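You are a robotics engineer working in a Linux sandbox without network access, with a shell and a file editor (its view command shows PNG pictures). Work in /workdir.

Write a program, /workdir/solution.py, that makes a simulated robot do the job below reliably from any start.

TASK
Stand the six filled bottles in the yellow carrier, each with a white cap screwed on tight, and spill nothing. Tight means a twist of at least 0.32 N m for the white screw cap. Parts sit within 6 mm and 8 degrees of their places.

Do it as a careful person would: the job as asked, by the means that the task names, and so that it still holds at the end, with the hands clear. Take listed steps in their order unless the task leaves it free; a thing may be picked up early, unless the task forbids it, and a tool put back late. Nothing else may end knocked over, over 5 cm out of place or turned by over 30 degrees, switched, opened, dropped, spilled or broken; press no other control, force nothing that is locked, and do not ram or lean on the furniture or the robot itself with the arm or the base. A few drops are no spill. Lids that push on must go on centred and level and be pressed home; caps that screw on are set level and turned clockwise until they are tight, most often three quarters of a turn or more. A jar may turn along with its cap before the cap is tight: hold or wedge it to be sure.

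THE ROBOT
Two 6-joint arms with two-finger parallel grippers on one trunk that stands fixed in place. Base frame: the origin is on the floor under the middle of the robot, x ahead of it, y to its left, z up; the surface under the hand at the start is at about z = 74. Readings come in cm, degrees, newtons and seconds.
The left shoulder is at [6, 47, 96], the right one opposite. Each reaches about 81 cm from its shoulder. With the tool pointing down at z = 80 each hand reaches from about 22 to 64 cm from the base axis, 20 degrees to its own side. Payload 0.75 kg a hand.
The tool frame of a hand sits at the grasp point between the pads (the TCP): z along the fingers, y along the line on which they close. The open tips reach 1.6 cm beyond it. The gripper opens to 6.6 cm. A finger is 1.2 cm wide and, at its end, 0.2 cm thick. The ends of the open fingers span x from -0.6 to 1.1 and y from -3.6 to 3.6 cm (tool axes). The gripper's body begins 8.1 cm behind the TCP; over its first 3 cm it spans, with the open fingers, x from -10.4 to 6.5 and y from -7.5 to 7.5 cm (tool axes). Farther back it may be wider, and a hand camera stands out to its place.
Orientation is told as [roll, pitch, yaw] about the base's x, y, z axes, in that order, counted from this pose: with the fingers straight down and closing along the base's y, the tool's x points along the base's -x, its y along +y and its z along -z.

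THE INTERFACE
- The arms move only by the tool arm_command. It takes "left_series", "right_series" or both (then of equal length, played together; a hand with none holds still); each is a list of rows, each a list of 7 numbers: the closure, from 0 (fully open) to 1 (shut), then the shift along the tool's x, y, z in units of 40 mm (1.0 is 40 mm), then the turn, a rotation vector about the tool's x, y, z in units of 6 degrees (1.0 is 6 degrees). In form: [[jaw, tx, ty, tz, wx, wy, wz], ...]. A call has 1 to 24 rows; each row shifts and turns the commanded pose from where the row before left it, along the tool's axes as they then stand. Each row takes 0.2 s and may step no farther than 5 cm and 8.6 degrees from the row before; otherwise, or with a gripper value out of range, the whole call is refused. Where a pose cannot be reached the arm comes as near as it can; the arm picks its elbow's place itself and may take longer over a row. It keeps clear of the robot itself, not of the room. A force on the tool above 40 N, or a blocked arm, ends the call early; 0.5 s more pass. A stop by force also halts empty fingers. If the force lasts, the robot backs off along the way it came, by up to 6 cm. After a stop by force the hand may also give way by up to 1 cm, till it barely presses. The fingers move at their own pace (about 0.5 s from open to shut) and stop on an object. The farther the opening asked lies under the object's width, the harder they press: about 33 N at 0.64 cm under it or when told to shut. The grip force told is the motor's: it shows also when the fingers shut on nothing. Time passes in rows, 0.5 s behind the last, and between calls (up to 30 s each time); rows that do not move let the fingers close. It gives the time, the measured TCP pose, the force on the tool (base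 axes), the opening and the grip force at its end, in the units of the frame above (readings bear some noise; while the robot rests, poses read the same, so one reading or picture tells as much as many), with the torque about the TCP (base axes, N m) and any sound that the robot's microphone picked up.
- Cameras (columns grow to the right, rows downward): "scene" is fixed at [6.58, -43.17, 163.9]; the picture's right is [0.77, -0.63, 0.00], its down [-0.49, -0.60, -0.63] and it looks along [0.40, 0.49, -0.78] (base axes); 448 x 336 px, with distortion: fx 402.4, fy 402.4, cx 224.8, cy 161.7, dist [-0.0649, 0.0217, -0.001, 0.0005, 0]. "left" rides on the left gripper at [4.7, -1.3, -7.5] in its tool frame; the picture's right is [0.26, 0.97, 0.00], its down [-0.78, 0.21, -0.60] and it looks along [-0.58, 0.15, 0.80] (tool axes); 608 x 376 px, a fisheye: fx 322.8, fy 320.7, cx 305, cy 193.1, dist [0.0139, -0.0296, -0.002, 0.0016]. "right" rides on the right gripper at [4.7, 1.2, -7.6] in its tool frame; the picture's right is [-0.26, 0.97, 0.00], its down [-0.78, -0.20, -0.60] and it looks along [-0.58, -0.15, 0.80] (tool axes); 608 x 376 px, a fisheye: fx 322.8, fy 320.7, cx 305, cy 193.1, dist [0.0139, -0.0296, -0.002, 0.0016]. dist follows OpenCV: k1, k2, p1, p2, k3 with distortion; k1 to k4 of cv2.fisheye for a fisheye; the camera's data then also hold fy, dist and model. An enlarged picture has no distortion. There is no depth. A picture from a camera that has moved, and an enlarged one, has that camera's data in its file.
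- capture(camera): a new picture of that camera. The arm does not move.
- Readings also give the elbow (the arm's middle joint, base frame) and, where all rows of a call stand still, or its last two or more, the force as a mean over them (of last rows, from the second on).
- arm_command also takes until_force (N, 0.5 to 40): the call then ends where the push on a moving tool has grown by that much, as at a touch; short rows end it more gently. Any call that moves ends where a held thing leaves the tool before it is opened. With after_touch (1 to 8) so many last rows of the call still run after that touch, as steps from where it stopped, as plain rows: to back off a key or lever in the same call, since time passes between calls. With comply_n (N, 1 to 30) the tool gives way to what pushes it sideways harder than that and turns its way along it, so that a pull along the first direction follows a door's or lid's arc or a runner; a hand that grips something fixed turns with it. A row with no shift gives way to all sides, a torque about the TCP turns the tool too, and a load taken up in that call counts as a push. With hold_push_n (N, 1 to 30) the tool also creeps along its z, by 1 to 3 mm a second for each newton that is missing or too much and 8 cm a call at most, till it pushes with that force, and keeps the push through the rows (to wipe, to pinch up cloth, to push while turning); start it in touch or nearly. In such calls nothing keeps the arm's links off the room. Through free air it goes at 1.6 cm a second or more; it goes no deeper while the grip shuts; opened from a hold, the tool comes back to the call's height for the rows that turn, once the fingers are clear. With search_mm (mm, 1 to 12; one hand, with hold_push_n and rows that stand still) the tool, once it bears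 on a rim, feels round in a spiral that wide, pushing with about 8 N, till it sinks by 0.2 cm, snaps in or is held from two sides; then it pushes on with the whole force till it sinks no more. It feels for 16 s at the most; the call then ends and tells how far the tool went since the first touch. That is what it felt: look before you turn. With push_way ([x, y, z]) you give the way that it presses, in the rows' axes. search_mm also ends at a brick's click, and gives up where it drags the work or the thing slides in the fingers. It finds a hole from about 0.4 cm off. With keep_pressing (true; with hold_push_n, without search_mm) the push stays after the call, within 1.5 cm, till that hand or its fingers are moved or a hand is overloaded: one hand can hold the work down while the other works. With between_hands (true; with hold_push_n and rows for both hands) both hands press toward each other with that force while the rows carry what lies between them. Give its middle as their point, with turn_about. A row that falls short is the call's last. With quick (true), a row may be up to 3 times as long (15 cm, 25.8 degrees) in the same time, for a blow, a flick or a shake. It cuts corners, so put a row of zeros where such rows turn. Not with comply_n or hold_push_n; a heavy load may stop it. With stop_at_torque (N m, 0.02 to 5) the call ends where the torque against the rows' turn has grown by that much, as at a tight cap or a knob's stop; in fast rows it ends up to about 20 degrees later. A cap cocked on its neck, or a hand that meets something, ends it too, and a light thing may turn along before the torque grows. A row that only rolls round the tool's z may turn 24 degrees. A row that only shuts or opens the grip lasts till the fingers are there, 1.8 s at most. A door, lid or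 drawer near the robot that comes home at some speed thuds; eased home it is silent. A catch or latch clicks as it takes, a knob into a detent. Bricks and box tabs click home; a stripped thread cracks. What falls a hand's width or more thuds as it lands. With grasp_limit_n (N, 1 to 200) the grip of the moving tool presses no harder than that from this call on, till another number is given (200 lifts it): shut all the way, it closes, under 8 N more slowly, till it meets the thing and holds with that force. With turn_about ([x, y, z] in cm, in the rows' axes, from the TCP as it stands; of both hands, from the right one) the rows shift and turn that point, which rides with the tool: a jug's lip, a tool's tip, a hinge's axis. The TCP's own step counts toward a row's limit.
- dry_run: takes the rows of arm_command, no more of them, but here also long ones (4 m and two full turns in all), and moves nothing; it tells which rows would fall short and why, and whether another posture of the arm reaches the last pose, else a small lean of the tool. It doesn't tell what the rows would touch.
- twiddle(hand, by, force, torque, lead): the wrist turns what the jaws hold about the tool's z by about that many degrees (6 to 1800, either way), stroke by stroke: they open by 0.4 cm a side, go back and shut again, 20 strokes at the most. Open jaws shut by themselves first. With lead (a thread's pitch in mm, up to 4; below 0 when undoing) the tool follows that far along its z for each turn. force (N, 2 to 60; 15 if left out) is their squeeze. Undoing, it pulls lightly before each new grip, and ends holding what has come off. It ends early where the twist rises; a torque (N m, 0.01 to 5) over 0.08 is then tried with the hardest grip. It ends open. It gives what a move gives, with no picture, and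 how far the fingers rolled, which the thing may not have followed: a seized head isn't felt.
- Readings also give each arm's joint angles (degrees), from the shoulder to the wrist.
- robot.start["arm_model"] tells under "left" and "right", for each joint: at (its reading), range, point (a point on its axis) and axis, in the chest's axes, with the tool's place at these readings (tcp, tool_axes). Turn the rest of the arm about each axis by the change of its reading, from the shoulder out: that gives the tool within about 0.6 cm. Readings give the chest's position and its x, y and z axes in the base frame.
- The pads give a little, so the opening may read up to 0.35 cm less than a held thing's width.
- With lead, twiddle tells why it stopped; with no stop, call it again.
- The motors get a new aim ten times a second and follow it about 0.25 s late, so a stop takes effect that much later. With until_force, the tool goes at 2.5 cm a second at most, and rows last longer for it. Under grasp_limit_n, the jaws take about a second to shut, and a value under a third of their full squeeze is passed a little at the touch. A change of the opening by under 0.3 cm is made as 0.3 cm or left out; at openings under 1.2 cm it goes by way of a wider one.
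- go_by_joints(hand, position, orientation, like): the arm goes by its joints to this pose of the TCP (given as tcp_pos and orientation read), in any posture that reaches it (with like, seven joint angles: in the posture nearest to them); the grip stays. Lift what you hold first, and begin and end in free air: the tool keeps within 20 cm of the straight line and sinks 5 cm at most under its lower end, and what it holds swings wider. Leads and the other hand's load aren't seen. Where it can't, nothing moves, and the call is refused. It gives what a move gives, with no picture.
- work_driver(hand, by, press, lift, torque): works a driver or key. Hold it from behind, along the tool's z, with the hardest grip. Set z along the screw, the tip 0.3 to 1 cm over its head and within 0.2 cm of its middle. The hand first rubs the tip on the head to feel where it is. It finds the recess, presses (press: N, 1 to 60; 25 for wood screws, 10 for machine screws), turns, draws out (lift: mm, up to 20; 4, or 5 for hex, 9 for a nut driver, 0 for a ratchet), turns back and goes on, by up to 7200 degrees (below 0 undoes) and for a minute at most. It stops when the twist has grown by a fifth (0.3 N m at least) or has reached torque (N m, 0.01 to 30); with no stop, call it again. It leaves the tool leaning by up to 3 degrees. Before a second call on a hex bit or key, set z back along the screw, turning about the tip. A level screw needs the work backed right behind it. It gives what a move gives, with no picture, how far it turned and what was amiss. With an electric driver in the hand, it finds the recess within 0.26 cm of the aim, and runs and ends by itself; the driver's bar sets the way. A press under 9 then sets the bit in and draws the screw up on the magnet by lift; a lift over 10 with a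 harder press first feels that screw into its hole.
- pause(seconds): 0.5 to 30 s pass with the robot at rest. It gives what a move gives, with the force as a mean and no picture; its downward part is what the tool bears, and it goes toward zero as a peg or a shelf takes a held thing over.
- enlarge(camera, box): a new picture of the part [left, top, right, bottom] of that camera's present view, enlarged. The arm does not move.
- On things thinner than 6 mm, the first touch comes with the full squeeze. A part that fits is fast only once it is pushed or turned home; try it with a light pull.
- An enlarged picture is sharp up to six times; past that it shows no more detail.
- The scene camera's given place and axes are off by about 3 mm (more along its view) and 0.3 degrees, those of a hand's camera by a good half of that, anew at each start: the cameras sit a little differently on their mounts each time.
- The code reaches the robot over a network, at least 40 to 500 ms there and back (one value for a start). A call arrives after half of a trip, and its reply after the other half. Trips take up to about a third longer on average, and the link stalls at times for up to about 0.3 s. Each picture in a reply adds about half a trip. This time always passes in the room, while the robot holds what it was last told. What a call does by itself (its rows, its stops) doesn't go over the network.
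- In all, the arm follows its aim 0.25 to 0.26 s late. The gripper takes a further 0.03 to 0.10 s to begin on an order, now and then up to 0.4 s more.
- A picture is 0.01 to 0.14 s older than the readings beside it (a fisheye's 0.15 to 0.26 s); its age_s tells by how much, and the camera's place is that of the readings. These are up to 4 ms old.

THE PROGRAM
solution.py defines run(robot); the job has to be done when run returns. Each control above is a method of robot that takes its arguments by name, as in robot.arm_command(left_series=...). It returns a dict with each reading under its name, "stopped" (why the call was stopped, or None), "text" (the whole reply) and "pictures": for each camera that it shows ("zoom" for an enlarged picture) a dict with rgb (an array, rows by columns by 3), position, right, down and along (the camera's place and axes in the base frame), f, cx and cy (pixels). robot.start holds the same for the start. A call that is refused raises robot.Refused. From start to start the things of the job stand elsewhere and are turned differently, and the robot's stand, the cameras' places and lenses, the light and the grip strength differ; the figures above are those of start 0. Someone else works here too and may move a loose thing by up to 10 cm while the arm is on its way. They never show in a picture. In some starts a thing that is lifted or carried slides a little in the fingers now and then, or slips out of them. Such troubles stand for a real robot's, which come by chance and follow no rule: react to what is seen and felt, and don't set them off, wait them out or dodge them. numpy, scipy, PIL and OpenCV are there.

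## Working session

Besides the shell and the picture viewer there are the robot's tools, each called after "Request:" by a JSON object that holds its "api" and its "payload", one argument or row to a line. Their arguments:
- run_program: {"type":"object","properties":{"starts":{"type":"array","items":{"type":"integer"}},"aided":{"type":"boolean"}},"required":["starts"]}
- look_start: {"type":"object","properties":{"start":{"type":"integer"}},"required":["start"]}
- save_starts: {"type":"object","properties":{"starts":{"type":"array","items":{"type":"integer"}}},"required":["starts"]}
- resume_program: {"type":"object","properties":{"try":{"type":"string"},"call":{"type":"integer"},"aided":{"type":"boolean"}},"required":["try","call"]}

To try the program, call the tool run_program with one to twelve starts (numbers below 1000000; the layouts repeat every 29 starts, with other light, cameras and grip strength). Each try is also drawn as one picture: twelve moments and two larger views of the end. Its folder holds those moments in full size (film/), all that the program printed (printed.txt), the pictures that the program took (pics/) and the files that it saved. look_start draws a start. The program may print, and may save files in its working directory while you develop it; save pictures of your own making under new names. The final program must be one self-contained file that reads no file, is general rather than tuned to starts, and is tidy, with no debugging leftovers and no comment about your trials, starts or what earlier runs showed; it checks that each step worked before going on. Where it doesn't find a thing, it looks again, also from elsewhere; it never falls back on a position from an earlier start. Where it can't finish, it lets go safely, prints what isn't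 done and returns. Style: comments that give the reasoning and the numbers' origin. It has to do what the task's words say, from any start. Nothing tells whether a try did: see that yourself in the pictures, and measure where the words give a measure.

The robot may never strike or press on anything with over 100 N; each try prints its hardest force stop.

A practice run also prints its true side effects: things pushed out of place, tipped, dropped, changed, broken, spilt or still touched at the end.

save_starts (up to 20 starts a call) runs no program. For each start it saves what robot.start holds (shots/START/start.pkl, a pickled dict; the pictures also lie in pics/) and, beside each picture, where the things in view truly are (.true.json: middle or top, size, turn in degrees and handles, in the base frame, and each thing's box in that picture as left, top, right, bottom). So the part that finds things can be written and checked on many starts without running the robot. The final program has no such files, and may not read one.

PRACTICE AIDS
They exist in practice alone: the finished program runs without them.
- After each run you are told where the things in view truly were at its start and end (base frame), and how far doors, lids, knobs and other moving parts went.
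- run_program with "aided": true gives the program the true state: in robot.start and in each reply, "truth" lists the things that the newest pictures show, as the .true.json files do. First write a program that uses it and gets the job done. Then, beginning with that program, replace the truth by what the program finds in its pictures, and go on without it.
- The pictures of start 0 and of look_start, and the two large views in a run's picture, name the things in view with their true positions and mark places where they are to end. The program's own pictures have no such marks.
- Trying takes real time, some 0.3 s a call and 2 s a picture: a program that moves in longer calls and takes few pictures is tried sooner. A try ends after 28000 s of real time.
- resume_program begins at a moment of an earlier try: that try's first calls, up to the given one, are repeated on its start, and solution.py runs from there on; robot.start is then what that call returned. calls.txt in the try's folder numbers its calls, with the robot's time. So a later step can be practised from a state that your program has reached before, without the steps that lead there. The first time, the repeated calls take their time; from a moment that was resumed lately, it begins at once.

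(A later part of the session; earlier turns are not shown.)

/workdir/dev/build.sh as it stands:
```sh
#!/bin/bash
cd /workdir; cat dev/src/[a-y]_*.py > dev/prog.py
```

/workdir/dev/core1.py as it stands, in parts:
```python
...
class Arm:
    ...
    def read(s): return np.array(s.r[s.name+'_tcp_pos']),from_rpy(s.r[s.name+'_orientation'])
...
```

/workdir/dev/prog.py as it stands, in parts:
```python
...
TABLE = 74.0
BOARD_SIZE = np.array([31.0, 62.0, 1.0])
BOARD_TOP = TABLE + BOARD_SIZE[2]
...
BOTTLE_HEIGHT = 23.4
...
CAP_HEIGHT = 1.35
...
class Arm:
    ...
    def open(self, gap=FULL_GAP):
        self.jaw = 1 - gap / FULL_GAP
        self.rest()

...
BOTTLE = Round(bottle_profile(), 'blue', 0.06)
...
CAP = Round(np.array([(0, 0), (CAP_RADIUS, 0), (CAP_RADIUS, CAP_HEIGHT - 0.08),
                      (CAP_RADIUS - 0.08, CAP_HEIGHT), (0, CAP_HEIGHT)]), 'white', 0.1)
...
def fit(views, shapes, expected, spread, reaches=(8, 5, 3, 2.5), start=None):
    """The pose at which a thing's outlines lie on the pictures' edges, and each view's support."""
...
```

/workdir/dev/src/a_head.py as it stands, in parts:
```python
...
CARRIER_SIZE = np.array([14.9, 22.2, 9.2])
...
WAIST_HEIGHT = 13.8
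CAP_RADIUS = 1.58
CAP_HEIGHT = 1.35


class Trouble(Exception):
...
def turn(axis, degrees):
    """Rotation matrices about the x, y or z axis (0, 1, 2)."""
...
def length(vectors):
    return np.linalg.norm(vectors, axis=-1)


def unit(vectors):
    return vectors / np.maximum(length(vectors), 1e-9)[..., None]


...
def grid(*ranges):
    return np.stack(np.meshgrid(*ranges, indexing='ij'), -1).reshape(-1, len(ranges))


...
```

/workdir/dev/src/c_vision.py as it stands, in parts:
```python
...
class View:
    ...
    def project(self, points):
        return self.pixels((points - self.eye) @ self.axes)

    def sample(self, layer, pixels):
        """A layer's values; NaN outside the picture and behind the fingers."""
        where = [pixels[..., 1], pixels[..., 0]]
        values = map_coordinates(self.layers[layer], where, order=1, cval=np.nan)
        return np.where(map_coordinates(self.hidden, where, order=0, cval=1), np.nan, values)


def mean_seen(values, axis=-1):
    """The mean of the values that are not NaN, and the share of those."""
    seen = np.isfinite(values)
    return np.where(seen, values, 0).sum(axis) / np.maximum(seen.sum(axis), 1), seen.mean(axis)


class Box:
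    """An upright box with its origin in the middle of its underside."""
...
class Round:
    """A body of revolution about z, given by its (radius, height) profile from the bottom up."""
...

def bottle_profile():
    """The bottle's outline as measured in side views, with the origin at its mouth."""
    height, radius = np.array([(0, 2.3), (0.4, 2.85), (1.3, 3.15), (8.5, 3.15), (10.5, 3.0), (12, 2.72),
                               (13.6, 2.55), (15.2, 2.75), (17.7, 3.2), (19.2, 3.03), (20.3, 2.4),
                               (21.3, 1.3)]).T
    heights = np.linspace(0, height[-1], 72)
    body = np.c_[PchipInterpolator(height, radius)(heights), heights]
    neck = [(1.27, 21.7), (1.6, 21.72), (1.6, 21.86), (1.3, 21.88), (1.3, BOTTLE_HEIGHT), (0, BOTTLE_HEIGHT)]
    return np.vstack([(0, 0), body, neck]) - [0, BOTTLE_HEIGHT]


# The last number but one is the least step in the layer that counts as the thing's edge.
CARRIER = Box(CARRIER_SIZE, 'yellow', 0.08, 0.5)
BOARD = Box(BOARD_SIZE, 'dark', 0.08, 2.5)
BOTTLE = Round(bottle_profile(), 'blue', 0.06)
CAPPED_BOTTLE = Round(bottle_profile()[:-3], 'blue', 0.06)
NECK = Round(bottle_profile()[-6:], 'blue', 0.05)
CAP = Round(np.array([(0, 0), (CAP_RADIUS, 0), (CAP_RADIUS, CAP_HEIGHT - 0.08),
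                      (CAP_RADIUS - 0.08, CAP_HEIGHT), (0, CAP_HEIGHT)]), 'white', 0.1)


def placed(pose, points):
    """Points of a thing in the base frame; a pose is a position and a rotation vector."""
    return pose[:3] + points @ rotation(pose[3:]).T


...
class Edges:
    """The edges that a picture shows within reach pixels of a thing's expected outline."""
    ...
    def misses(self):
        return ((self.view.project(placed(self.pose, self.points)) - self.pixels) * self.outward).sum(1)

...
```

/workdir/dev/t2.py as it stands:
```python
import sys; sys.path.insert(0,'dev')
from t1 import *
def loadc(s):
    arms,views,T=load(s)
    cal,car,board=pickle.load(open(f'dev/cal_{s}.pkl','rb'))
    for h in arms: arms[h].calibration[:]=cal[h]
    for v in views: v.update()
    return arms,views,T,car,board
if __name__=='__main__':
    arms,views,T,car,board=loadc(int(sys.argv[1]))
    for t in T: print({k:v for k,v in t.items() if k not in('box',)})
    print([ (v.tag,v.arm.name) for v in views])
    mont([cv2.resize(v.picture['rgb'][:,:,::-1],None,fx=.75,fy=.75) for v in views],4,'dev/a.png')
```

View /workdir/dev/a.png

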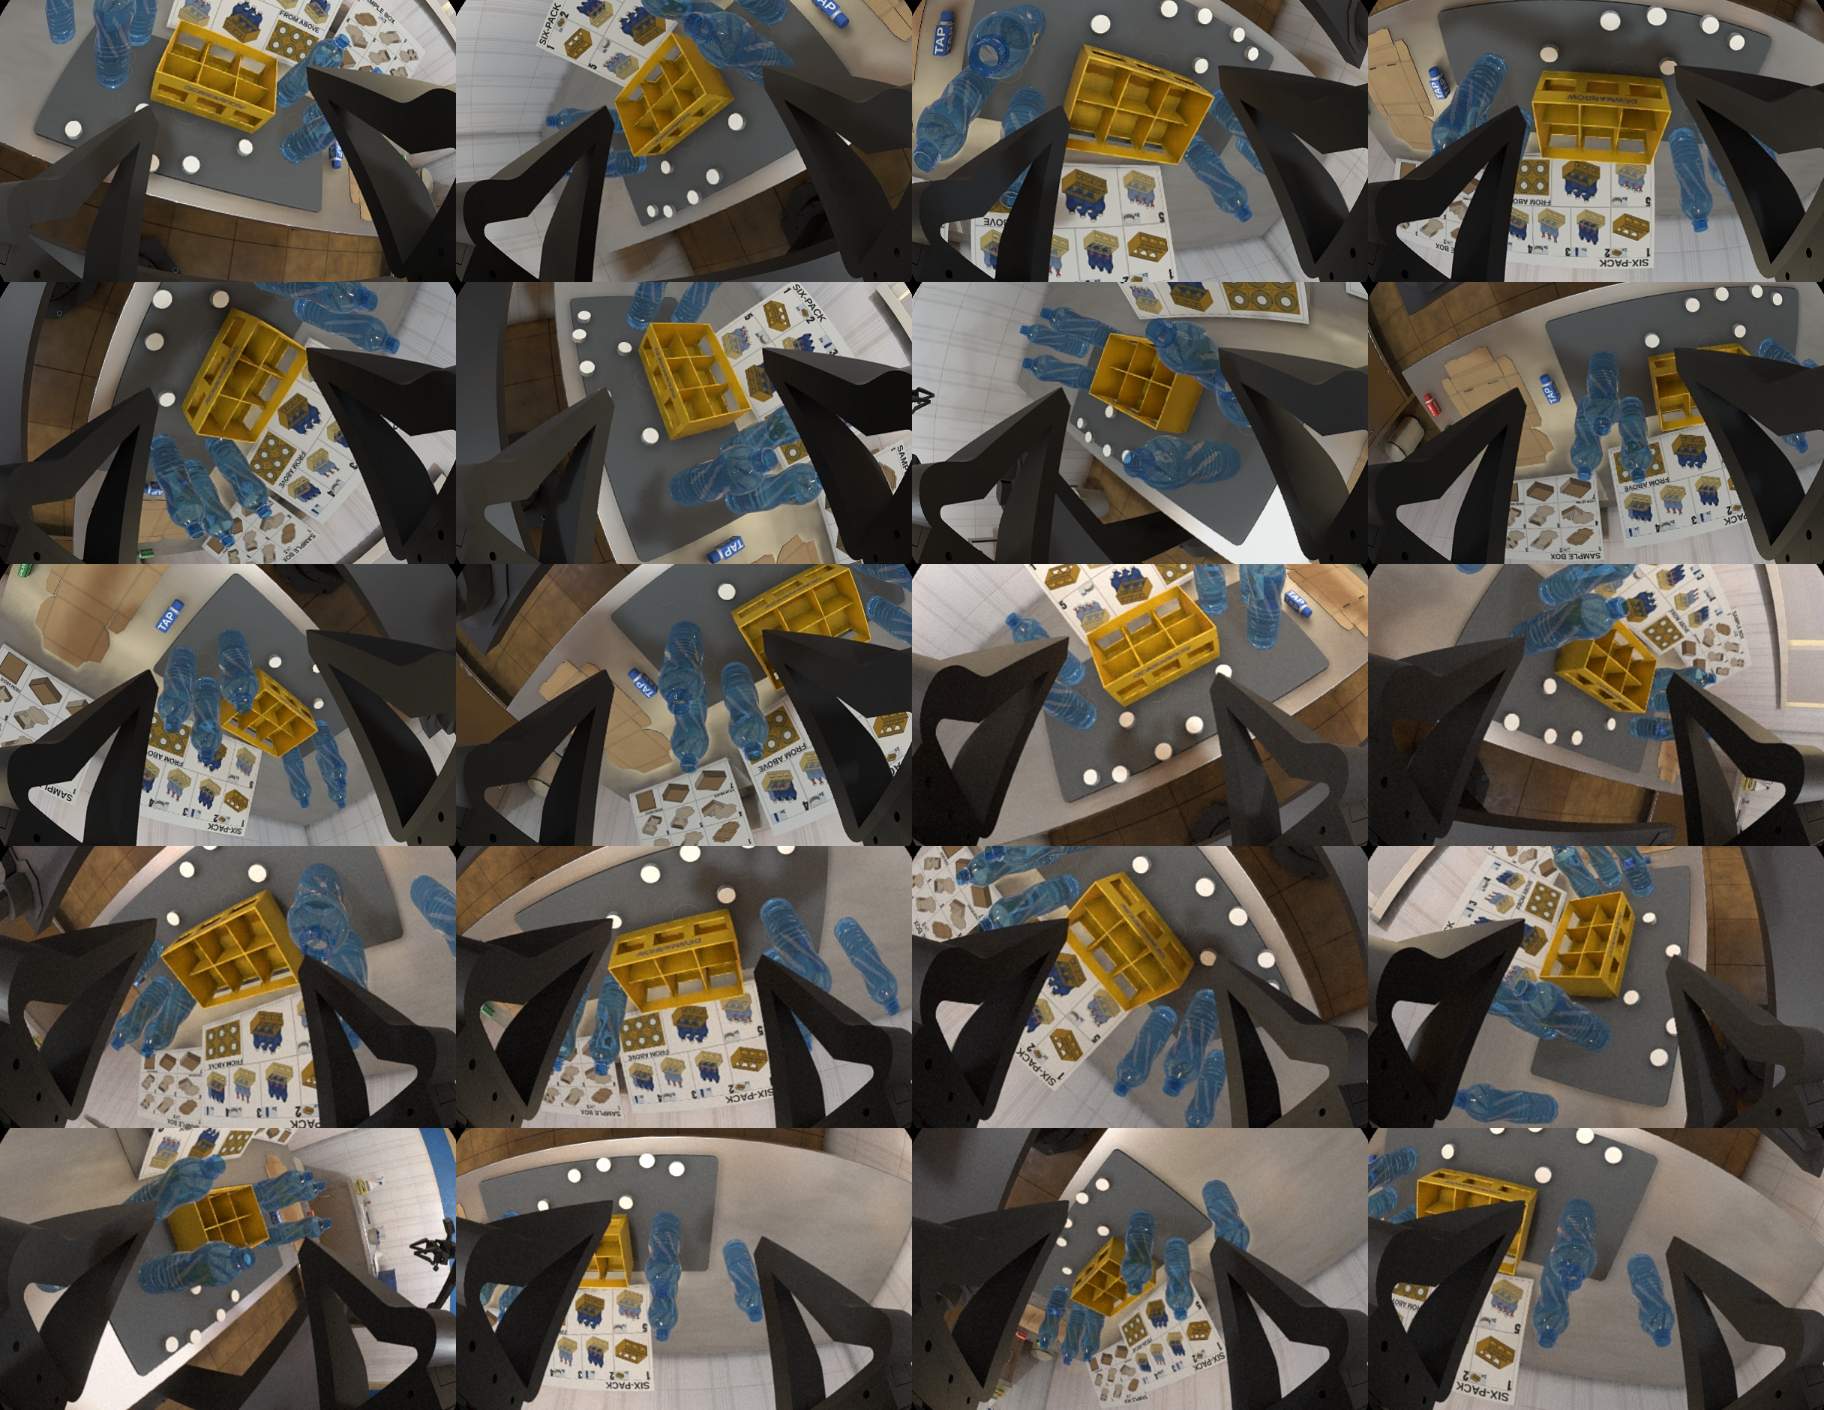

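```bash
cd /workdir; cat > dev/src/d_find.py <<'E'
def box_distance(points, pose, size):
    """Signed distance to a level box that stands at pose; on the plan only, for 2-D points."""
    n = points.shape[-1]
    beyond = np.abs((points - (pose[:3] + size * Z / 2)[:n]) @ turn(2, pose[5])[:n, :n]) - size[:n] / 2
    return length(np.maximum(beyond, 0)) + np.minimum(beyond.max(-1), 0)


def on_ground(places, board):
    """Places on the plan with the height of the board or the table added."""
    inside = box_distance(places, board, BOARD_SIZE) < 0
    return np.concatenate([places, np.where(inside, BOARD_TOP, TABLE)[..., None]], -1)


def peaks(places, scores, least, apart):
    """The best-scoring places, no two of them nearer than apart."""
    found = []
    for place in places[np.argsort(-scores)][:(scores > least).sum()]:
        if all(length(place[:2] - other[:2]) > apart for other in found):
            found.append(place)
    return found


def upright(position):
    return np.r_[position, 0, 0, 0]


def blueness(views, mouths, lowest=2.0):
    """Which share of a bottle at each of these places is blue, and how many pictures' worth saw it."""
    heights = np.arange(lowest, 20.1, 2.25) - BOTTLE_HEIGHT
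    blue = seen = 0
    for view in views:
        across = unit(np.cross(Z, mouths - view.eye))[:, None, None] * np.array([-2.0, 0, 2])[:, None]
        pixels = view.project(mouths[:, None, None] + heights[:, None, None] * Z + across)
        # What the carrier hides tells nothing.
        visible = view.sample('is yellow', pixels) < 0.5
        blue += np.where(visible, view.sample('is blue', pixels), 0).mean((1, 2))
        seen += visible.mean((1, 2))
    return blue / np.maximum(seen, 1e-6), seen


def cap_contrast(views, bottoms):
    """How far a cap at each of these places stands out from its surroundings, in each picture."""
    ring = turn(2, np.arange(0, 360, 45))[:, :, 0]
    tops = bottoms[:, None] + CAP_HEIGHT * Z
    contrasts = []
    for view in views:
        inside = view.sample('white', view.project(tops + 0.85 * ring)).min(1)
        outside = np.sort(view.sample('white', view.project(tops + 2.3 * ring)))[:, 5]
        covered = view.sample('is blue', view.project(tops + 0.85 * ring[::2])).max(1) > 0.5
        covered |= view.sample('is yellow', view.project(tops + 0.85 * ring[::2])).max(1) > 0.5
        contrasts.append(np.where(covered, np.nan, (inside - outside) / (inside + outside + 1e-6)))
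    return np.array(contrasts)
E
bash dev/build.sh; cat > dev/t3.py <<'E'
import sys; sys.path.insert(0,'dev')
from t2 import *
def gauge(T,car):
    tc=[x for x in T if x['name']=='bottle carrier'][0]['centre']
    return lambda p: car[:2]+turn(2,car[5])[:2,:2]@(np.array(p[:2])-tc[:2])
for s in map(int,sys.argv[2:]):
    arms,views,T,car,board=loadc(s); g=gauge(T,car)
    if sys.argv[1]=='s': views=[views[i] for i in (3,7,8,9,13,17,18,19)]
    tb=np.array([g(t['centre']) for t in T if t['name']=='filled bottle']); tc=np.array([g(t['centre']) for t in T if t['name']=='white screw cap'])
    t=time.time()
    P=on_ground(grid(np.arange(24,72,1.),np.arange(-54,55,1.)),board)+BOTTLE_HEIGHT*Z
    b,seen=blueness(views,P); sc=b*np.minimum(seen/1.5,1)
    print(s,'bottles',len(tb),round(time.time()-t,1))
    for p in peaks(P,sc,0.7,4):
        pose,sup=fit(views,[BOTTLE],upright(p),[2,2,0,0,0,0],(6,4,2.5))
        i=length(tb-pose[:2]).argmin(); b2,s2=blueness(views,pose[None,:3])
        print('   ',p[:2],sc[(P==p).all(1)],b2,s2,pose[:2]-tb[i],np.sort(sup)[::-1][:5])
    print('   t',round(time.time()-t,1)); t=time.time()
    P=on_ground(grid(np.arange(23,68,.5),np.arange(-52,52,.5)),board)
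    c=cap_contrast(views,P); m,sh=mean_seen(np.clip(c,-.05,.25),0); n=sh*len(views); sc=m*n/(n+1.5)
    print(s,'caps',len(tc),round(time.time()-t,1))
    for p in peaks(P,sc,0.02,2.8)[:8]:
        pose,sup=fit(views,[CAP],upright(p),[1,1,0,0,0,0],(4,2.5))
        i=length(tc-pose[:2]).argmin(); k=(P==p).all(1)
        print('   ',p,sc[k],n[k],pose[:2]-tc[i],np.sort(sup)[::-1][:4])
E
python dev/t3.py s 1 2 3 4
```

```text
1 bottles 6 0.2
    [57. 34.] [0.98] [0.99] [4.26] [-0.14 -0.03] [0.77 0.71 0.7  0.67 0.59]
    [ 56. -31.] [0.95] [0.96] [4.56] [-0.14 -0.03] [0.74 0.57 0.56 0.48 0.44]
    [62. 16.] [0.94] [0.97] [5.3] [-0.08 -0.  ] [0.65 0.61 0.52 0.5  0.46]
    [ 59. -21.] [0.92] [0.94] [4.78] [-0.17  0.01] [0.69 0.62 0.52 0.49 0.38]
    [ 46. -25.] [0.92] [0.92] [5.59] [-0.17  0.09] [0.73 0.59 0.53 0.48 0.41]
    [49. 16.] [0.91] [0.92] [4.96] [-0.21  0.  ] [0.89 0.68 0.57 0.55 0.46]
    [ 51. -29.] [0.76] [0.75] [5.22] [-5.28  2.16] [0.12 0.07 0.06 0.03 0.03]
    [58. 15.] [0.73] [0.75] [5.11] [-2.99 -0.69] [0.11 0.1  0.1  0.09 0.07]
    [ 61. -34.] [0.73] [0.71] [3.52] [ 5.01 -3.15] [0.1  0.05 0.02 0.   0.  ]
    [ 62. -24.] [0.72] [0.72] [4.81] [ 2.75 -2.52] [0.22 0.08 0.05 0.04 0.01]
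    [ 55. -22.] [0.7] [0.68] [4.78] [-4.38 -0.81] [0.11 0.07 0.06 0.06 0.03]
   t 1.2
1 caps 6 0.5
    [43.5  7.  75. ] [0.2] [6.] [-0.06  0.03] [0.76 0.7  0.64 0.56]
    [ 42.5 -13.   75. ] [0.2] [6.] [-0.04 -0.  ] [0.7  0.64 0.59 0.56]
    [35.5 18.  75. ] [0.19] [5.] [-0.06  0.03] [0.93 0.67 0.64 0.56]
    [36. -4. 75.] [0.18] [4.] [-0.08  0.01] [0.67 0.61 0.61 0.52]
    [34.5  3.  75. ] [0.18] [4.] [-0.1   0.01] [0.68 0.56 0.54 0.54]
    [34.5 12.5 75. ] [0.16] [5.] [-0.05  0.03] [0.7  0.68 0.59 0.54]
    [64.5 -7.  74. ] [0.1] [1.] [22.23  6.79] [0.28 0.12 0.04 0.  ]
    [65.5  0.5 74. ] [0.1] [1.] [22.62 -7.07] [0.28 0.28 0.08 0.04]
2 bottles 6 0.2
    [60. 21.] [0.98] [0.99] [4.93] [0.2  0.04] [0.38 0.38 0.25 0.21 0.17]
    [ 51. -37.] [0.96] [0.97] [4.93] [-0.11  0.06] [0.76 0.75 0.67 0.62 0.61]
    [ 57. -28.] [0.95] [0.98] [4.41] [-0.12  0.03] [0.69 0.63 0.62 0.56 0.53]
    [ 35. -36.] [0.95] [0.96] [5.41] [-0.14  0.11] [0.77 0.59 0.53 0.52 0.49]
    [54.  8.] [0.95] [0.96] [4.96] [-0.17  0.06] [0.63 0.59 0.56 0.51 0.4 ]
    [43. 14.] [0.93] [0.94] [4.81] [-0.19 -0.02] [0.67 0.59 0.51 0.5  0.5 ]
    [56. 20.] [0.78] [0.87] [4.63] [-2.81 -0.16] [0.16 0.15 0.11 0.04 0.01]
    [64. 22.] [0.75] [0.79] [4.59] [3.69 1.39] [0.13 0.09 0.09 0.03 0.02]
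    [47. 16.] [0.75] [0.74] [4.48] [3.74 1.86] [0.14 0.14 0.06 0.04 0.04]
    [ 36. -40.] [0.74] [0.84] [5.33] [ 0.25 -1.7 ] [0.34 0.17 0.11 0.09 0.05]
    [58.  7.] [0.73] [0.73] [4.63] [ 3.25 -0.55] [0.12 0.1  0.07 0.07 0.04]
    [ 54. -40.] [0.73] [0.69] [4.44] [ 2.86 -3.58] [0.45 0.25 0.08 0.05 0.03]
   t 1.4
2 caps 6 0.5
    [39.  0. 75.] [0.2] [6.] [-0.03  0.01] [0.68 0.66 0.59 0.48]
    [38.5 -9.5 75. ] [0.19] [5.] [-0.02  0.01] [0.67 0.59 0.57 0.5 ]
    [ 30.  -28.5  75. ] [0.19] [5.] [ 0.04 -0.  ] [0.57 0.52 0.44 0.4 ]
    [ 47.  -28.5  75. ] [0.19] [5.] [ 0.03 -0.04] [0.6  0.56 0.55 0.5 ]
    [33.   9.5 75. ] [0.18] [4.] [-0.04 -0.01] [0.86 0.68 0.57 0.44]
    [31.   1.5 75. ] [0.14] [2.] [-0.05  0.01] [0.64 0.48 0.12 0.12]
    [ 59.5 -11.   74. ] [0.14] [2.] [20.61 -1.44] [0.32 0.08 0.08 0.  ]
    [ 58.5 -14.   75. ] [0.13] [2.] [12.32 14.44] [0.2  0.2  0.2  0.07]
3 bottles 6 0.2
    [56. 29.] [0.99] [0.99] [4.85] [-0.12 -0.07] [0.8  0.72 0.63 0.42 0.42]
    [ 52. -26.] [0.98] [0.97] [5.07] [-0.1  -0.03] [0.63 0.47 0.46 0.42 0.29]
    [ 55. -17.] [0.95] [0.97] [6.07] [-0.13  0.03] [0.77 0.61 0.54 0.53 0.52]
    [ 45. -19.] [0.92] [0.94] [5.48] [-0.16  0.01] [0.57 0.43 0.43 0.4  0.31]
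    [52. 19.] [0.91] [0.93] [5.89] [-0.12 -0.04] [0.67 0.62 0.51 0.49 0.44]
    [ 49. -22.] [0.9] [0.89] [5.15] [ 3.64 -3.19] [0.18 0.09 0.08 0.07 0.06]
    [33.  1.] [0.88] [0.88] [4.48] [-0.06  0.04] [0.72 0.52 0.5  0.48 0.47]
    [ 50. -17.] [0.84] [0.82] [5.44] [-5.2  -0.37] [0.07 0.07 0.07 0.04 0.04]
    [ 54. -21.] [0.78] [0.77] [5.67] [-1.33 -4.36] [0.13 0.06 0.06 0.04 0.02]
    [ 56. -25.] [0.77] [0.76] [5.19] [3.58 1.27] [0.18 0.1  0.1  0.03 0.02]
    [ 59. -18.] [0.75] [0.76] [5.78] [ 3.47 -1.58] [0.09 0.07 0.06 0.06 0.05]
    [ 55. -29.] [0.73] [0.75] [5.04] [ 2.17 -2.31] [0.1  0.09 0.06 0.06 0.02]
    [60. 31.] [0.72] [0.72] [4.41] [4.11 1.97] [0.11 0.09 0.05 0.04 0.03]
    [46. -8.] [0.7] [0.67] [1.52] [ 0.86 11.08] [0.06 0.05 0.05 0.03 0.03]
   t 1.5
3 caps 6 0.5
    [ 35.5 -12.   75. ] [0.2] [6.] [-0.03 -0.01] [0.9  0.64 0.55 0.52]
    [31.5 26.5 75. ] [0.19] [5.] [0.01 0.05] [0.9  0.57 0.52 0.5 ]
    [32. 18. 75.] [0.19] [5.] [-0.02  0.04] [0.9  0.69 0.64 0.59]
    [ 31.5 -23.   75. ] [0.18] [4.] [-0.02 -0.  ] [0.67 0.62 0.61 0.42]
    [33.  10.5 75. ] [0.17] [3.] [-0.02  0.03] [0.64 0.6  0.59 0.48]
    [ 30.  -17.5  75. ] [0.14] [3.] [-0.06  0.  ] [0.63 0.52 0.41 0.4 ]
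    [67.  -4.5 74. ] [0.12] [2.] [32.57  7.49] [0.24 0.08 0.04 0.  ]
    [66.5 -8.5 74. ] [0.12] [2.] [31.4   3.51] [0.2  0.12 0.12 0.08]
4 bottles 6 0.2
    [59. 13.] [0.98] [0.98] [5.26] [-0.18 -0.02] [0.62 0.6  0.52 0.47 0.29]
    [ 56. -40.] [0.97] [0.98] [4.63] [-0.09  0.01] [0.55 0.49 0.43 0.37 0.28]
    [ 53. -32.] [0.96] [0.95] [4.78] [-0.14  0.03] [0.62 0.49 0.46 0.4  0.35]
    [59.  4.] [0.95] [0.97] [5.7] [-0.14 -0.03] [0.55 0.5  0.47 0.47 0.46]
    [ 43. -40.] [0.94] [0.96] [4.56] [-0.1   0.07] [0.75 0.68 0.66 0.57 0.26]
    [45.  5.] [0.9] [0.91] [5.3] [-0.2  -0.01] [0.5  0.45 0.45 0.45 0.42]
    [ 54. -36.] [0.87] [0.84] [4.93] [ 1.12 -4.17] [0.19 0.07 0.07 0.03 0.03]
    [ 59. -43.] [0.83] [0.86] [4.37] [ 1.53 -1.49] [0.2  0.12 0.1  0.08 0.06]
    [58.  9.] [0.78] [0.77] [5.63] [-1.13 -3.89] [0.26 0.08 0.07 0.06 0.04]
    [63. 12.] [0.77] [0.77] [5.59] [ 3.74 -0.95] [0.12 0.11 0.07 0.05 0.05]
    [55. 12.] [0.75] [0.75] [4.85] [-4.43 -1.09] [0.1  0.07 0.07 0.07 0.03]
    [55.  5.] [0.75] [0.71] [5.26] [-4.74  1.13] [0.15 0.08 0.07 0.06 0.06]
    [ 50. -29.] [0.74] [0.74] [4.44] [-2.41  2.57] [0.13 0.1  0.05 0.04 0.04]
    [ 45. -44.] [0.72] [0.72] [4.15] [ 1.73 -3.68] [0.22 0.19 0.07 0.03 0.01]
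    [49.  4.] [0.71] [0.68] [4.63] [ 4.13 -1.25] [0.06 0.05 0.04 0.04 0.04]
    [63.  3.] [0.71] [0.71] [5.48] [ 3.61 -0.88] [0.1  0.07 0.07 0.05 0.04]
   t 1.8
4 caps 6 0.5
    [ 42.5 -33.   75. ] [0.19] [5.] [-0.06 -0.05] [0.69 0.52 0.46 0.4 ]
    [ 40.5 -26.   75. ] [0.19] [5.] [-0.05 -0.03] [0.64 0.64 0.57 0.52]
    [42.5 -4.  75. ] [0.18] [4.] [-0.05 -0.01] [0.69 0.62 0.56 0.36]
    [36.5 13.  75. ] [0.18] [4.] [-0.03 -0.01] [0.9  0.6  0.58 0.36]
    [36. -3. 75.] [0.18] [4.] [-0.06 -0.02] [0.63 0.62 0.56 0.52]
    [ 34.5 -34.   75. ] [0.18] [5.] [-0.04 -0.08] [0.57 0.52 0.52 0.48]
    [64. -4. 75.] [0.14] [2.] [21.48  0.59] [0.32 0.24 0.08 0.  ]
    [ 65.5 -10.   74. ] [0.14] [2.] [23.   -5.43] [0.36 0.2  0.08 0.04]
```

```bash
cd /workdir; cat > dev/t4.py <<'E'
import sys; sys.path.insert(0,'dev')
from t2 import *
def gauge(T,car):
    tc=[x for x in T if x['name']=='bottle carrier'][0]['centre']
    return lambda p: car[:2]+turn(2,car[5])[:2,:2]@(np.array(p[:2])-tc[:2])
D=[];C=[]
for s in (1,2,3,7,8,10,13,22):
    arms,views,T,car,board=loadc(s); g=gauge(T,car)
    for t in T:
        if t['name'] not in('filled bottle','white screw cap'): continue
        b=t['name']=='filled bottle'
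        pose=upright(np.r_[g(t['centre']),t['foot_top_z'][0]+b*BOTTLE_HEIGHT])
        if s==2 and b: print(t['centre'],board)
        for v in views:
            e=Edges(v,BOTTLE if b else CAP,pose,4)
            if not len(e.points): continue
            P=placed(pose,e.points); d=length(P-v.eye); m=-e.misses()*d/v.picture['f']
            rad=unit(e.points*[1,1,0]); ray=unit(P-v.eye); facing=(rad*unit(ray*[1,1,0])).sum(1)
            (D if b else C).append(np.c_[e.points[:,2]+b*BOTTLE_HEIGHT,length(e.points[:,:2]),facing,m,d])
D=np.vstack(D);C=np.vstack(C); np.save('dev/prof.npy',D)
for lo,hi in [(0,.05),(.05,.3),(.3,.7),(.7,1.3)]+[(a,a+1) for a in np.arange(1.3,19,1)]+[(19.3,19.8),(19.8,20.3),(20.3,20.8),(20.8,21.3),(21.3,21.69),(21.69,21.9),(21.9,22.6),(22.6,23.35),(23.35,23.5)]:
    k=(D[:,0]>=lo)&(D[:,0]<hi); o=f'{lo:5.1f}-{hi:5.1f} r={np.median(D[k,1]) if k.any() else 0:4.2f}'
    for a,b in((-1.1,-.7),(-.7,-.3),(-.3,.3),(.3,.7),(.7,1.1)):
        j=k&(D[:,2]>a)&(D[:,2]<=b); o+=f' | {j.sum():5d} {np.median(D[j,3]):5.2f}' if j.sum()>20 else ' |            '
    print(o)
for lo,hi in[(0,.05),(.05,1.2),(1.2,1.4)]:
    D=C;k=(D[:,0]>=lo)&(D[:,0]<hi); o=f'{lo:5.1f}-{hi:5.1f} r={np.median(D[k,1]) if k.any() else 0:4.2f}'
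    for a,b in((-1.1,-.7),(-.7,-.3),(-.3,.3),(.3,.7),(.7,1.1)):
        j=k&(D[:,2]>a)&(D[:,2]<=b); o+=f' | {j.sum():5d} {np.median(D[j,3]):5.2f}' if j.sum()>20 else ' |            '
    print(o)
E
python dev/t4.py
```

```text
[54.6, 8.5, 86.7] [43.9  -9.77 74.    0.    0.   -0.99]
[59.2, 21.3, 86.7] [43.9  -9.77 74.    0.    0.   -0.99]
[43.0, 15.0, 86.7] [43.9  -9.77 74.    0.    0.   -0.99]
[57.2, -26.6, 86.7] [43.9  -9.77 74.    0.    0.   -0.99]
[51.6, -36.0, 86.7] [43.9  -9.77 74.    0.    0.   -0.99]
[36.1, -35.9, 86.7] [43.9  -9.77 74.    0.    0.   -0.99]
  0.0-  0.1 r=2.30 |    65 -0.02 |             |             |             |            
  0.1-  0.3 r=2.45 |    40 -0.04 |             |             |             |            
  0.3-  0.7 r=2.76 |  2887  0.13 |   921  0.12 |             |             |            
  0.7-  1.3 r=3.08 |   895  0.18 |  1822  0.14 |  1686  0.09 |             |            
  1.3-  2.3 r=3.15 |             |             |  1918  0.09 |             |            
  2.3-  3.3 r=3.15 |             |             |  1240  0.10 |             |            
  3.3-  4.3 r=3.15 |             |             |  1541  0.09 |             |            
  4.3-  5.3 r=3.15 |             |             |  1563  0.09 |             |            
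  5.3-  6.3 r=3.15 |             |             |  1429  0.08 |             |            
  6.3-  7.3 r=3.15 |             |             |  1687  0.09 |             |            
  7.3-  8.3 r=3.15 |             |             |  1702  0.07 |             |            
  8.3-  9.3 r=3.14 |             |             |  1853  0.09 |             |            
  9.3- 10.3 r=3.08 |             |             |  1796  0.11 |    25  0.17 |            
 10.3- 11.3 r=2.96 |             |             |  1643  0.08 |   190  0.14 |            
 11.3- 12.3 r=2.74 |             |             |   968  0.09 |    43  0.17 |            
 12.3- 13.3 r=2.62 |             |             |   955  0.07 |             |            
 13.3- 14.3 r=2.57 |             |             |   990  0.05 |             |            
 14.3- 15.3 r=2.67 |             |             |  1128  0.05 |             |            
 15.3- 16.3 r=2.86 |             |   152  0.09 |  1256  0.05 |             |            
 16.3- 17.3 r=3.10 |             |   323  0.05 |  1884  0.01 |             |            
 17.3- 18.3 r=3.19 |             |             |  2705  0.00 |    44  0.04 |            
 18.3- 19.3 r=3.09 |             |             |  2315 -0.04 |   546 -0.06 |   144 -0.08
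 19.3- 19.8 r=2.93 |             |             |   496 -0.10 |  1005 -0.10 |   247 -0.11
 19.8- 20.3 r=2.66 |             |             |   287 -0.08 |  1098 -0.07 |   262 -0.05
 20.3- 20.8 r=2.32 |             |             |    81 -0.05 |   759 -0.04 |    45  0.05
 20.8- 21.3 r=1.86 |             |             |             |   186  0.03 |            
 21.3- 21.7 r=1.30 |             |             |             |             |            
 21.7- 21.9 r=1.60 |             |   219 -0.01 |   794 -0.01 |   763  0.04 |   465  0.14
 21.9- 22.6 r=1.30 |             |             |   370  0.08 |             |            
 22.6- 23.4 r=1.30 |             |             |   845  0.05 |             |            
 23.4- 23.5 r=1.30 |             |             |   640 -0.01 |  1078 -0.04 |  2412 -0.02
  0.0-  0.1 r=1.58 |  1197 -0.30 |   920 -0.29 |   894 -0.18 |             |            
  0.1-  1.2 r=1.58 |             |             |  1622 -0.08 |    23 -0.01 |            
  1.2-  1.4 r=1.58 |             |             |  1200 -0.04 |  2140 -0.03 |  3920 -0.02
```

```bash
cd /workdir; python - <<'E'
import re
p='dev/src/c_vision.py'; s=open(p).read()
a=s.index('def bottle_profile'); b=s.index('def placed')
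s=s[:a]+'''def bottle_profile():
    """The bottle's outline as measured in side views, with the origin at its mouth."""
    height, radius = np.array([(0, 2.3), (0.3, 2.9), (1.1, 3.24), (8.5, 3.24), (10.5, 3.1), (12, 2.8),
                               (13.6, 2.6), (15.2, 2.8), (17.7, 3.2), (19.2, 2.95), (20.3, 2.3),
                               (21.3, 1.35)]).T
    heights = np.linspace(0, height[-1], 72)
    body = np.c_[PchipInterpolator(height, radius)(heights), heights]
    neck = [(1.33, 21.78), (1.6, 21.8), (1.6, 21.96), (1.35, 21.98), (1.35, 23.2), (1.28, BOTTLE_HEIGHT),
            (0, BOTTLE_HEIGHT)]
    return np.vstack([(0, 0), body, neck]) - [0, BOTTLE_HEIGHT]


# Each shape names the layer in which it stands out, and the least step there that is its edge.
CARRIER = Box(CARRIER_SIZE, 'yellow', 0.08, corner=0.5)
BOARD = Box(BOARD_SIZE, 'dark', 0.08, corner=2.5)
BOTTLE = Round(bottle_profile(), 'blue', 0.06)
CAPPED_BOTTLE = Round(bottle_profile()[:-4], 'blue', 0.06)
NECK = Round(bottle_profile()[-7:], 'blue', 0.05)
# A cap's side may be lit or in shade, so only its top is used; the origin is the top's middle.
CAP = Round(np.array([(0, -0.04), (CAP_RADIUS, -0.04), (CAP_RADIUS, 0), (0, 0)]), 'white', 0.1)


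'''+s[b:]
open(p,'w').write(s)
p='dev/src/a_head.py'; s=open(p).read()
s=s.replace('CAP_RADIUS = 1.58','CAP_RADIUS = 1.53').replace('CAP_HEIGHT = 1.35\n',"CAP_HEIGHT = 1.35\nCAP_RISE = 0.35         # of a tight cap's top over the mouth\n")
open(p,'w').write(s)
E
cat > dev/src/d_find.py <<'E'
def box_distance(points, pose, size):
    """Signed distance to a level box that stands at pose; on the plan only, for 2-D points."""
    n = points.shape[-1]
    beyond = np.abs((points - (pose[:3] + size * Z / 2)[:n]) @ turn(2, pose[5])[:n, :n]) - size[:n] / 2
    return length(np.maximum(beyond, 0)) + np.minimum(beyond.max(-1), 0)


def ground(places, board):
    """The height of the board or the table under these places."""
    return np.where(box_distance(places[..., :2], board, BOARD_SIZE) < 0, BOARD_TOP, TABLE)


def peaks(places, scores, least, apart):
    """The best-scoring places, no two of them nearer than apart."""
    found = []
    for place in np.array(places)[np.argsort(-np.array(scores))][:np.sum(np.greater(scores, least))]:
        if all(length(place[:2] - other[:2]) > apart for other in found):
            found.append(place)
    return found


def upright(position):
    return np.r_[position, 0, 0, 0]


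def blueness(views, mouths):
    """Which share of a bottle at each of these places is blue, and how many pictures' worth saw it."""
    heights = np.arange(2, 20.1, 2.25) - BOTTLE_HEIGHT
    blue = seen = 0
    for view in views:
        across = unit(np.cross(Z, mouths - view.eye))[:, None, None] * np.array([-2.0, 0, 2])[:, None]
        pixels = view.project(mouths[:, None, None] + heights[:, None, None] * Z + across)
        visible = view.sample('is yellow', pixels) < 0.5     # what the carrier hides tells nothing
        blue += np.where(visible, view.sample('is blue', pixels), 0).mean((1, 2))
        seen += visible.mean((1, 2))
    return blue / np.maximum(seen, 1e-6), seen


def whiteness(views, tops):
    """How surely there is a white disc at each of these places: up to 0.25 if many pictures agree."""
    ring = turn(2, np.arange(0, 360, 45))[:, :, 0]
    contrasts = []
    for view in views:
        middle = view.project(tops[:, None] + 0.85 * ring)
        inside = view.sample('white', middle).min(1)
        outside = np.sort(view.sample('white', view.project(tops[:, None] + 2.3 * ring)))[:, 5]
        covered = (view.sample('is blue', middle) + view.sample('is yellow', middle)).max(1) > 0.5
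        contrasts.append(np.where(covered, np.nan, (inside - outside) / (inside + outside + 1e-6)))
    contrast, share = mean_seen(np.clip(contrasts, -0.05, 0.25), 0)
    return contrast * share / (share + 1.5 / len(views))


def find_standing(views, shape, height, guesses, least, apart):
    """Fit things of this height at the guesses; keep those that two pictures bear out.

    Near the board's edge a thing may stand on either level, so both are tried.
    """
    found, scores = [], []
    for guess, level in product(guesses, (TABLE, BOARD_TOP)):
        pose, support = fit(views, [shape], upright([*guess[:2], level + height]), [2, 2, 0, 0, 0, 0], (6, 4, 2.5))
        found.append(pose[:3])
        scores.append(support.mean() if np.sort(support)[-2] > least else 0)
    return peaks(found, scores, 0, apart)


def find_things(views, carrier, board):
    """The mouths of the bottles outside the carrier and the tops of the loose caps."""
    def places(step, height, room):
        plan = grid(np.arange(board[0] - 19, board[0] + 26, step), np.arange(-54, 54, step))
        plan = plan[box_distance(plan, carrier, CARRIER_SIZE) > room]
        return np.c_[plan, ground(plan, board) + height]

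    mouths = places(1.0, BOTTLE_HEIGHT, 2.0)
    blue, seen = blueness(views, mouths)
    guesses = peaks(mouths, blue * np.minimum(seen / 1.5, 1), 0.75, 4.0)
    tops = places(0.5, CAP_HEIGHT, 1.0)
    return (find_standing(views, BOTTLE, BOTTLE_HEIGHT, guesses[:14], 0.3, 5.8),
            find_standing(views, CAP, CAP_HEIGHT, peaks(tops, whiteness(views, tops), 0.02, 2.8)[:14], 0.5, 2.8))
E
bash dev/build.sh; cat > dev/t3.py <<'E'
import sys; sys.path.insert(0,'dev')
from t2 import *
import prog
def gauge(T,car):
    tc=[x for x in T if x['name']=='bottle carrier'][0]['centre']
    return lambda p: car[:2]+turn(2,car[5])[:2,:2]@(np.array(p[:2])-tc[:2])
for s in map(int,sys.argv[2:]):
    arms,views,T,car,board=loadc(s); g=gauge(T,car)
    if sys.argv[1]=='s': views=[views[i] for i in (3,7,8,9,13,17,18,19)]
    t=time.time(); B,C=find_things(views,car,board); print(s,round(time.time()-t,1),'s',len(B),len(C))
    for F,name,sh in((B,'filled bottle',BOTTLE),(C,'white screw cap',CAP)):
        tr=np.array([np.r_[g(t['centre']),t['foot_top_z'][1]] for t in T if t['name']==name]); o=''
        for p in F:
            i=length(tr-p).argmin(); sup=np.sort([Edges(v,sh,upright(p),2.5).support() for v in views])
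            o+=f' {p-tr[i]} {sup[-2]:.2f}'
        print('   ',len(tr),o)
E
python dev/t3.py s 1 2 3 4 7 8 10 13 22
```

```text
1 2.6 s 6 6
    6  [-0.1  0.   0. ] 0.79 [-0.1   0.01  0.  ] 0.68 [-0.04  0.03  0.  ] 0.62 [-0.07  0.03  0.  ] 0.74 [-0.07 -0.02  0.  ] 0.62 [-0.1  -0.04  0.  ] 0.63
    6  [-0.06  0.01  0.05] 0.96 [-0.09  0.02  0.05] 0.96 [-0.07  0.02  0.05] 0.86 [-0.06  0.03  0.05] 0.93 [-0.08  0.02  0.05] 0.89 [-0.07  0.03  0.05] 0.88
2 2.3 s 6 6
    6  [-0.09  0.01  0.  ] 0.80 [-0.08 -0.01  0.  ] 0.73 [-0.04 -0.    0.  ] 0.76 [-0.07  0.02  0.  ] 0.78 [-0.06  0.02  0.  ] 0.68 [-0.05  0.03  0.  ] 0.83
    6  [0.01 0.   0.05] 0.93 [-0.04  0.    0.05] 0.88 [-0.03 -0.    0.05] 0.92 [-0.   -0.06  0.05] 0.84 [-0.03 -0.01  0.05] 0.92 [-0.02  0.01  0.05] 0.89
3 3.2 s 6 6
    6  [-0.03 -0.03  0.  ] 0.80 [-0.04  0.01  0.  ] 0.68 [-0.   -0.02  0.  ] 0.79 [-0.01  0.03  0.  ] 0.68 [-0.05 -0.02  0.  ] 0.65 [-0.06  0.    0.  ] 0.63
    6  [-0.03 -0.01  0.05] 0.89 [-0.    0.01  0.05] 0.92 [-0.02  0.01  0.05] 0.91 [-0.05 -0.    0.05] 0.92 [-0.01  0.01  0.05] 0.96 [-0.01 -0.01  0.05] 0.85
4 2.8 s 6 6
    6  [-0.09 -0.02  0.  ] 0.79 [-0.1  -0.04  0.  ] 0.62 [-0.03 -0.01  0.  ] 0.77 [-0.08 -0.01  0.  ] 0.72 [-0.07 -0.01  0.  ] 0.67 [-0.   -0.04  0.  ] 0.60
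    6  [-0.06 -0.03  0.05] 0.96 [-0.03 -0.06  0.05] 0.92 [-0.06 -0.05  0.05] 0.84 [-0.06 -0.04  0.05] 0.92 [-0.08 -0.03  0.05] 0.85 [-0.06 -0.01  0.05] 0.80
7 2.2 s 6 5
    6  [-0. -0.  0.] 0.74 [-0.02 -0.01  0.  ] 0.69 [-0.02  0.02  0.  ] 0.68 [-0.01  0.    0.  ] 0.76 [0.   0.02 0.  ] 0.62 [-0.04 -0.02  0.  ] 0.67
    6  [-0.02  0.    0.05] 0.96 [-0.01  0.04  0.05] 1.00 [-0.02 -0.    0.05] 0.88 [-0.02  0.01  0.05] 0.84 [-0.    0.02  0.05] 0.96
8 3.3 s 6 6
    6  [-0.05 -0.01  0.  ] 0.80 [-0.05  0.03  0.  ] 0.70 [-0.04 -0.02  0.  ] 0.62 [-0.06 -0.04  0.  ] 0.78 [-0.11 -0.03  0.  ] 0.66 [-0.11 -0.1   0.  ] 0.69
    6  [-0.04 -0.04  0.05] 0.96 [-0.03  0.    0.05] 0.93 [-0.05 -0.04  0.05] 1.00 [-0.03  0.02  0.05] 0.88 [-0.04  0.01  0.05] 0.84 [-0.03 -0.02  0.05] 0.89
10 2.7 s 6 6
    6  [-0.09  0.02  0.  ] 0.70 [-0.09 -0.01  0.  ] 0.75 [-0.1   0.02  0.  ] 0.77 [-0.1   0.04  0.  ] 0.66 [-0.05  0.01  0.  ] 0.67 [-0.08  0.03  0.  ] 0.55
    6  [-0.07  0.03  0.05] 0.97 [-0.07  0.02  0.05] 0.88 [-0.08  0.02  0.05] 0.93 [-0.06  0.02  0.05] 0.84 [-0.06 -0.    0.05] 0.84 [-0.05 -0.01  0.05] 0.76
13 3.1 s 6 6
    6  [-0.06 -0.02  0.  ] 0.79 [-0.03  0.01  0.  ] 0.80 [-0.02 -0.01  0.  ] 0.60 [-0.06  0.08  0.  ] 0.76 [-0.07 -0.03  0.  ] 0.65 [-0.06 -0.05  0.  ] 0.62
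    6  [-0.03 -0.03  0.05] 0.89 [-0.02 -0.02  0.05] 0.85 [-0.03  0.    0.05] 0.93 [-0.04 -0.02  0.05] 0.88 [-0.03  0.    0.05] 0.85 [-0.02 -0.01  0.05] 0.84
22 3.0 s 6 6
    6  [-0.08 -0.    0.  ] 0.72 [-0.07  0.    0.  ] 0.60 [-0.16  0.02  0.  ] 0.58 [-0.1  -0.02  0.  ] 0.64 [-0.05 -0.03  0.  ] 0.47 [-0.08  0.06  0.  ] 0.61
    6  [-0.06  0.02  0.05] 0.88 [-0.06  0.03  0.05] 0.94 [-0.09  0.01  0.05] 0.96 [-0.05  0.03  0.05] 0.94 [-0.07  0.07  0.05] 0.84 [-0.06  0.05  0.05] 0.64
```

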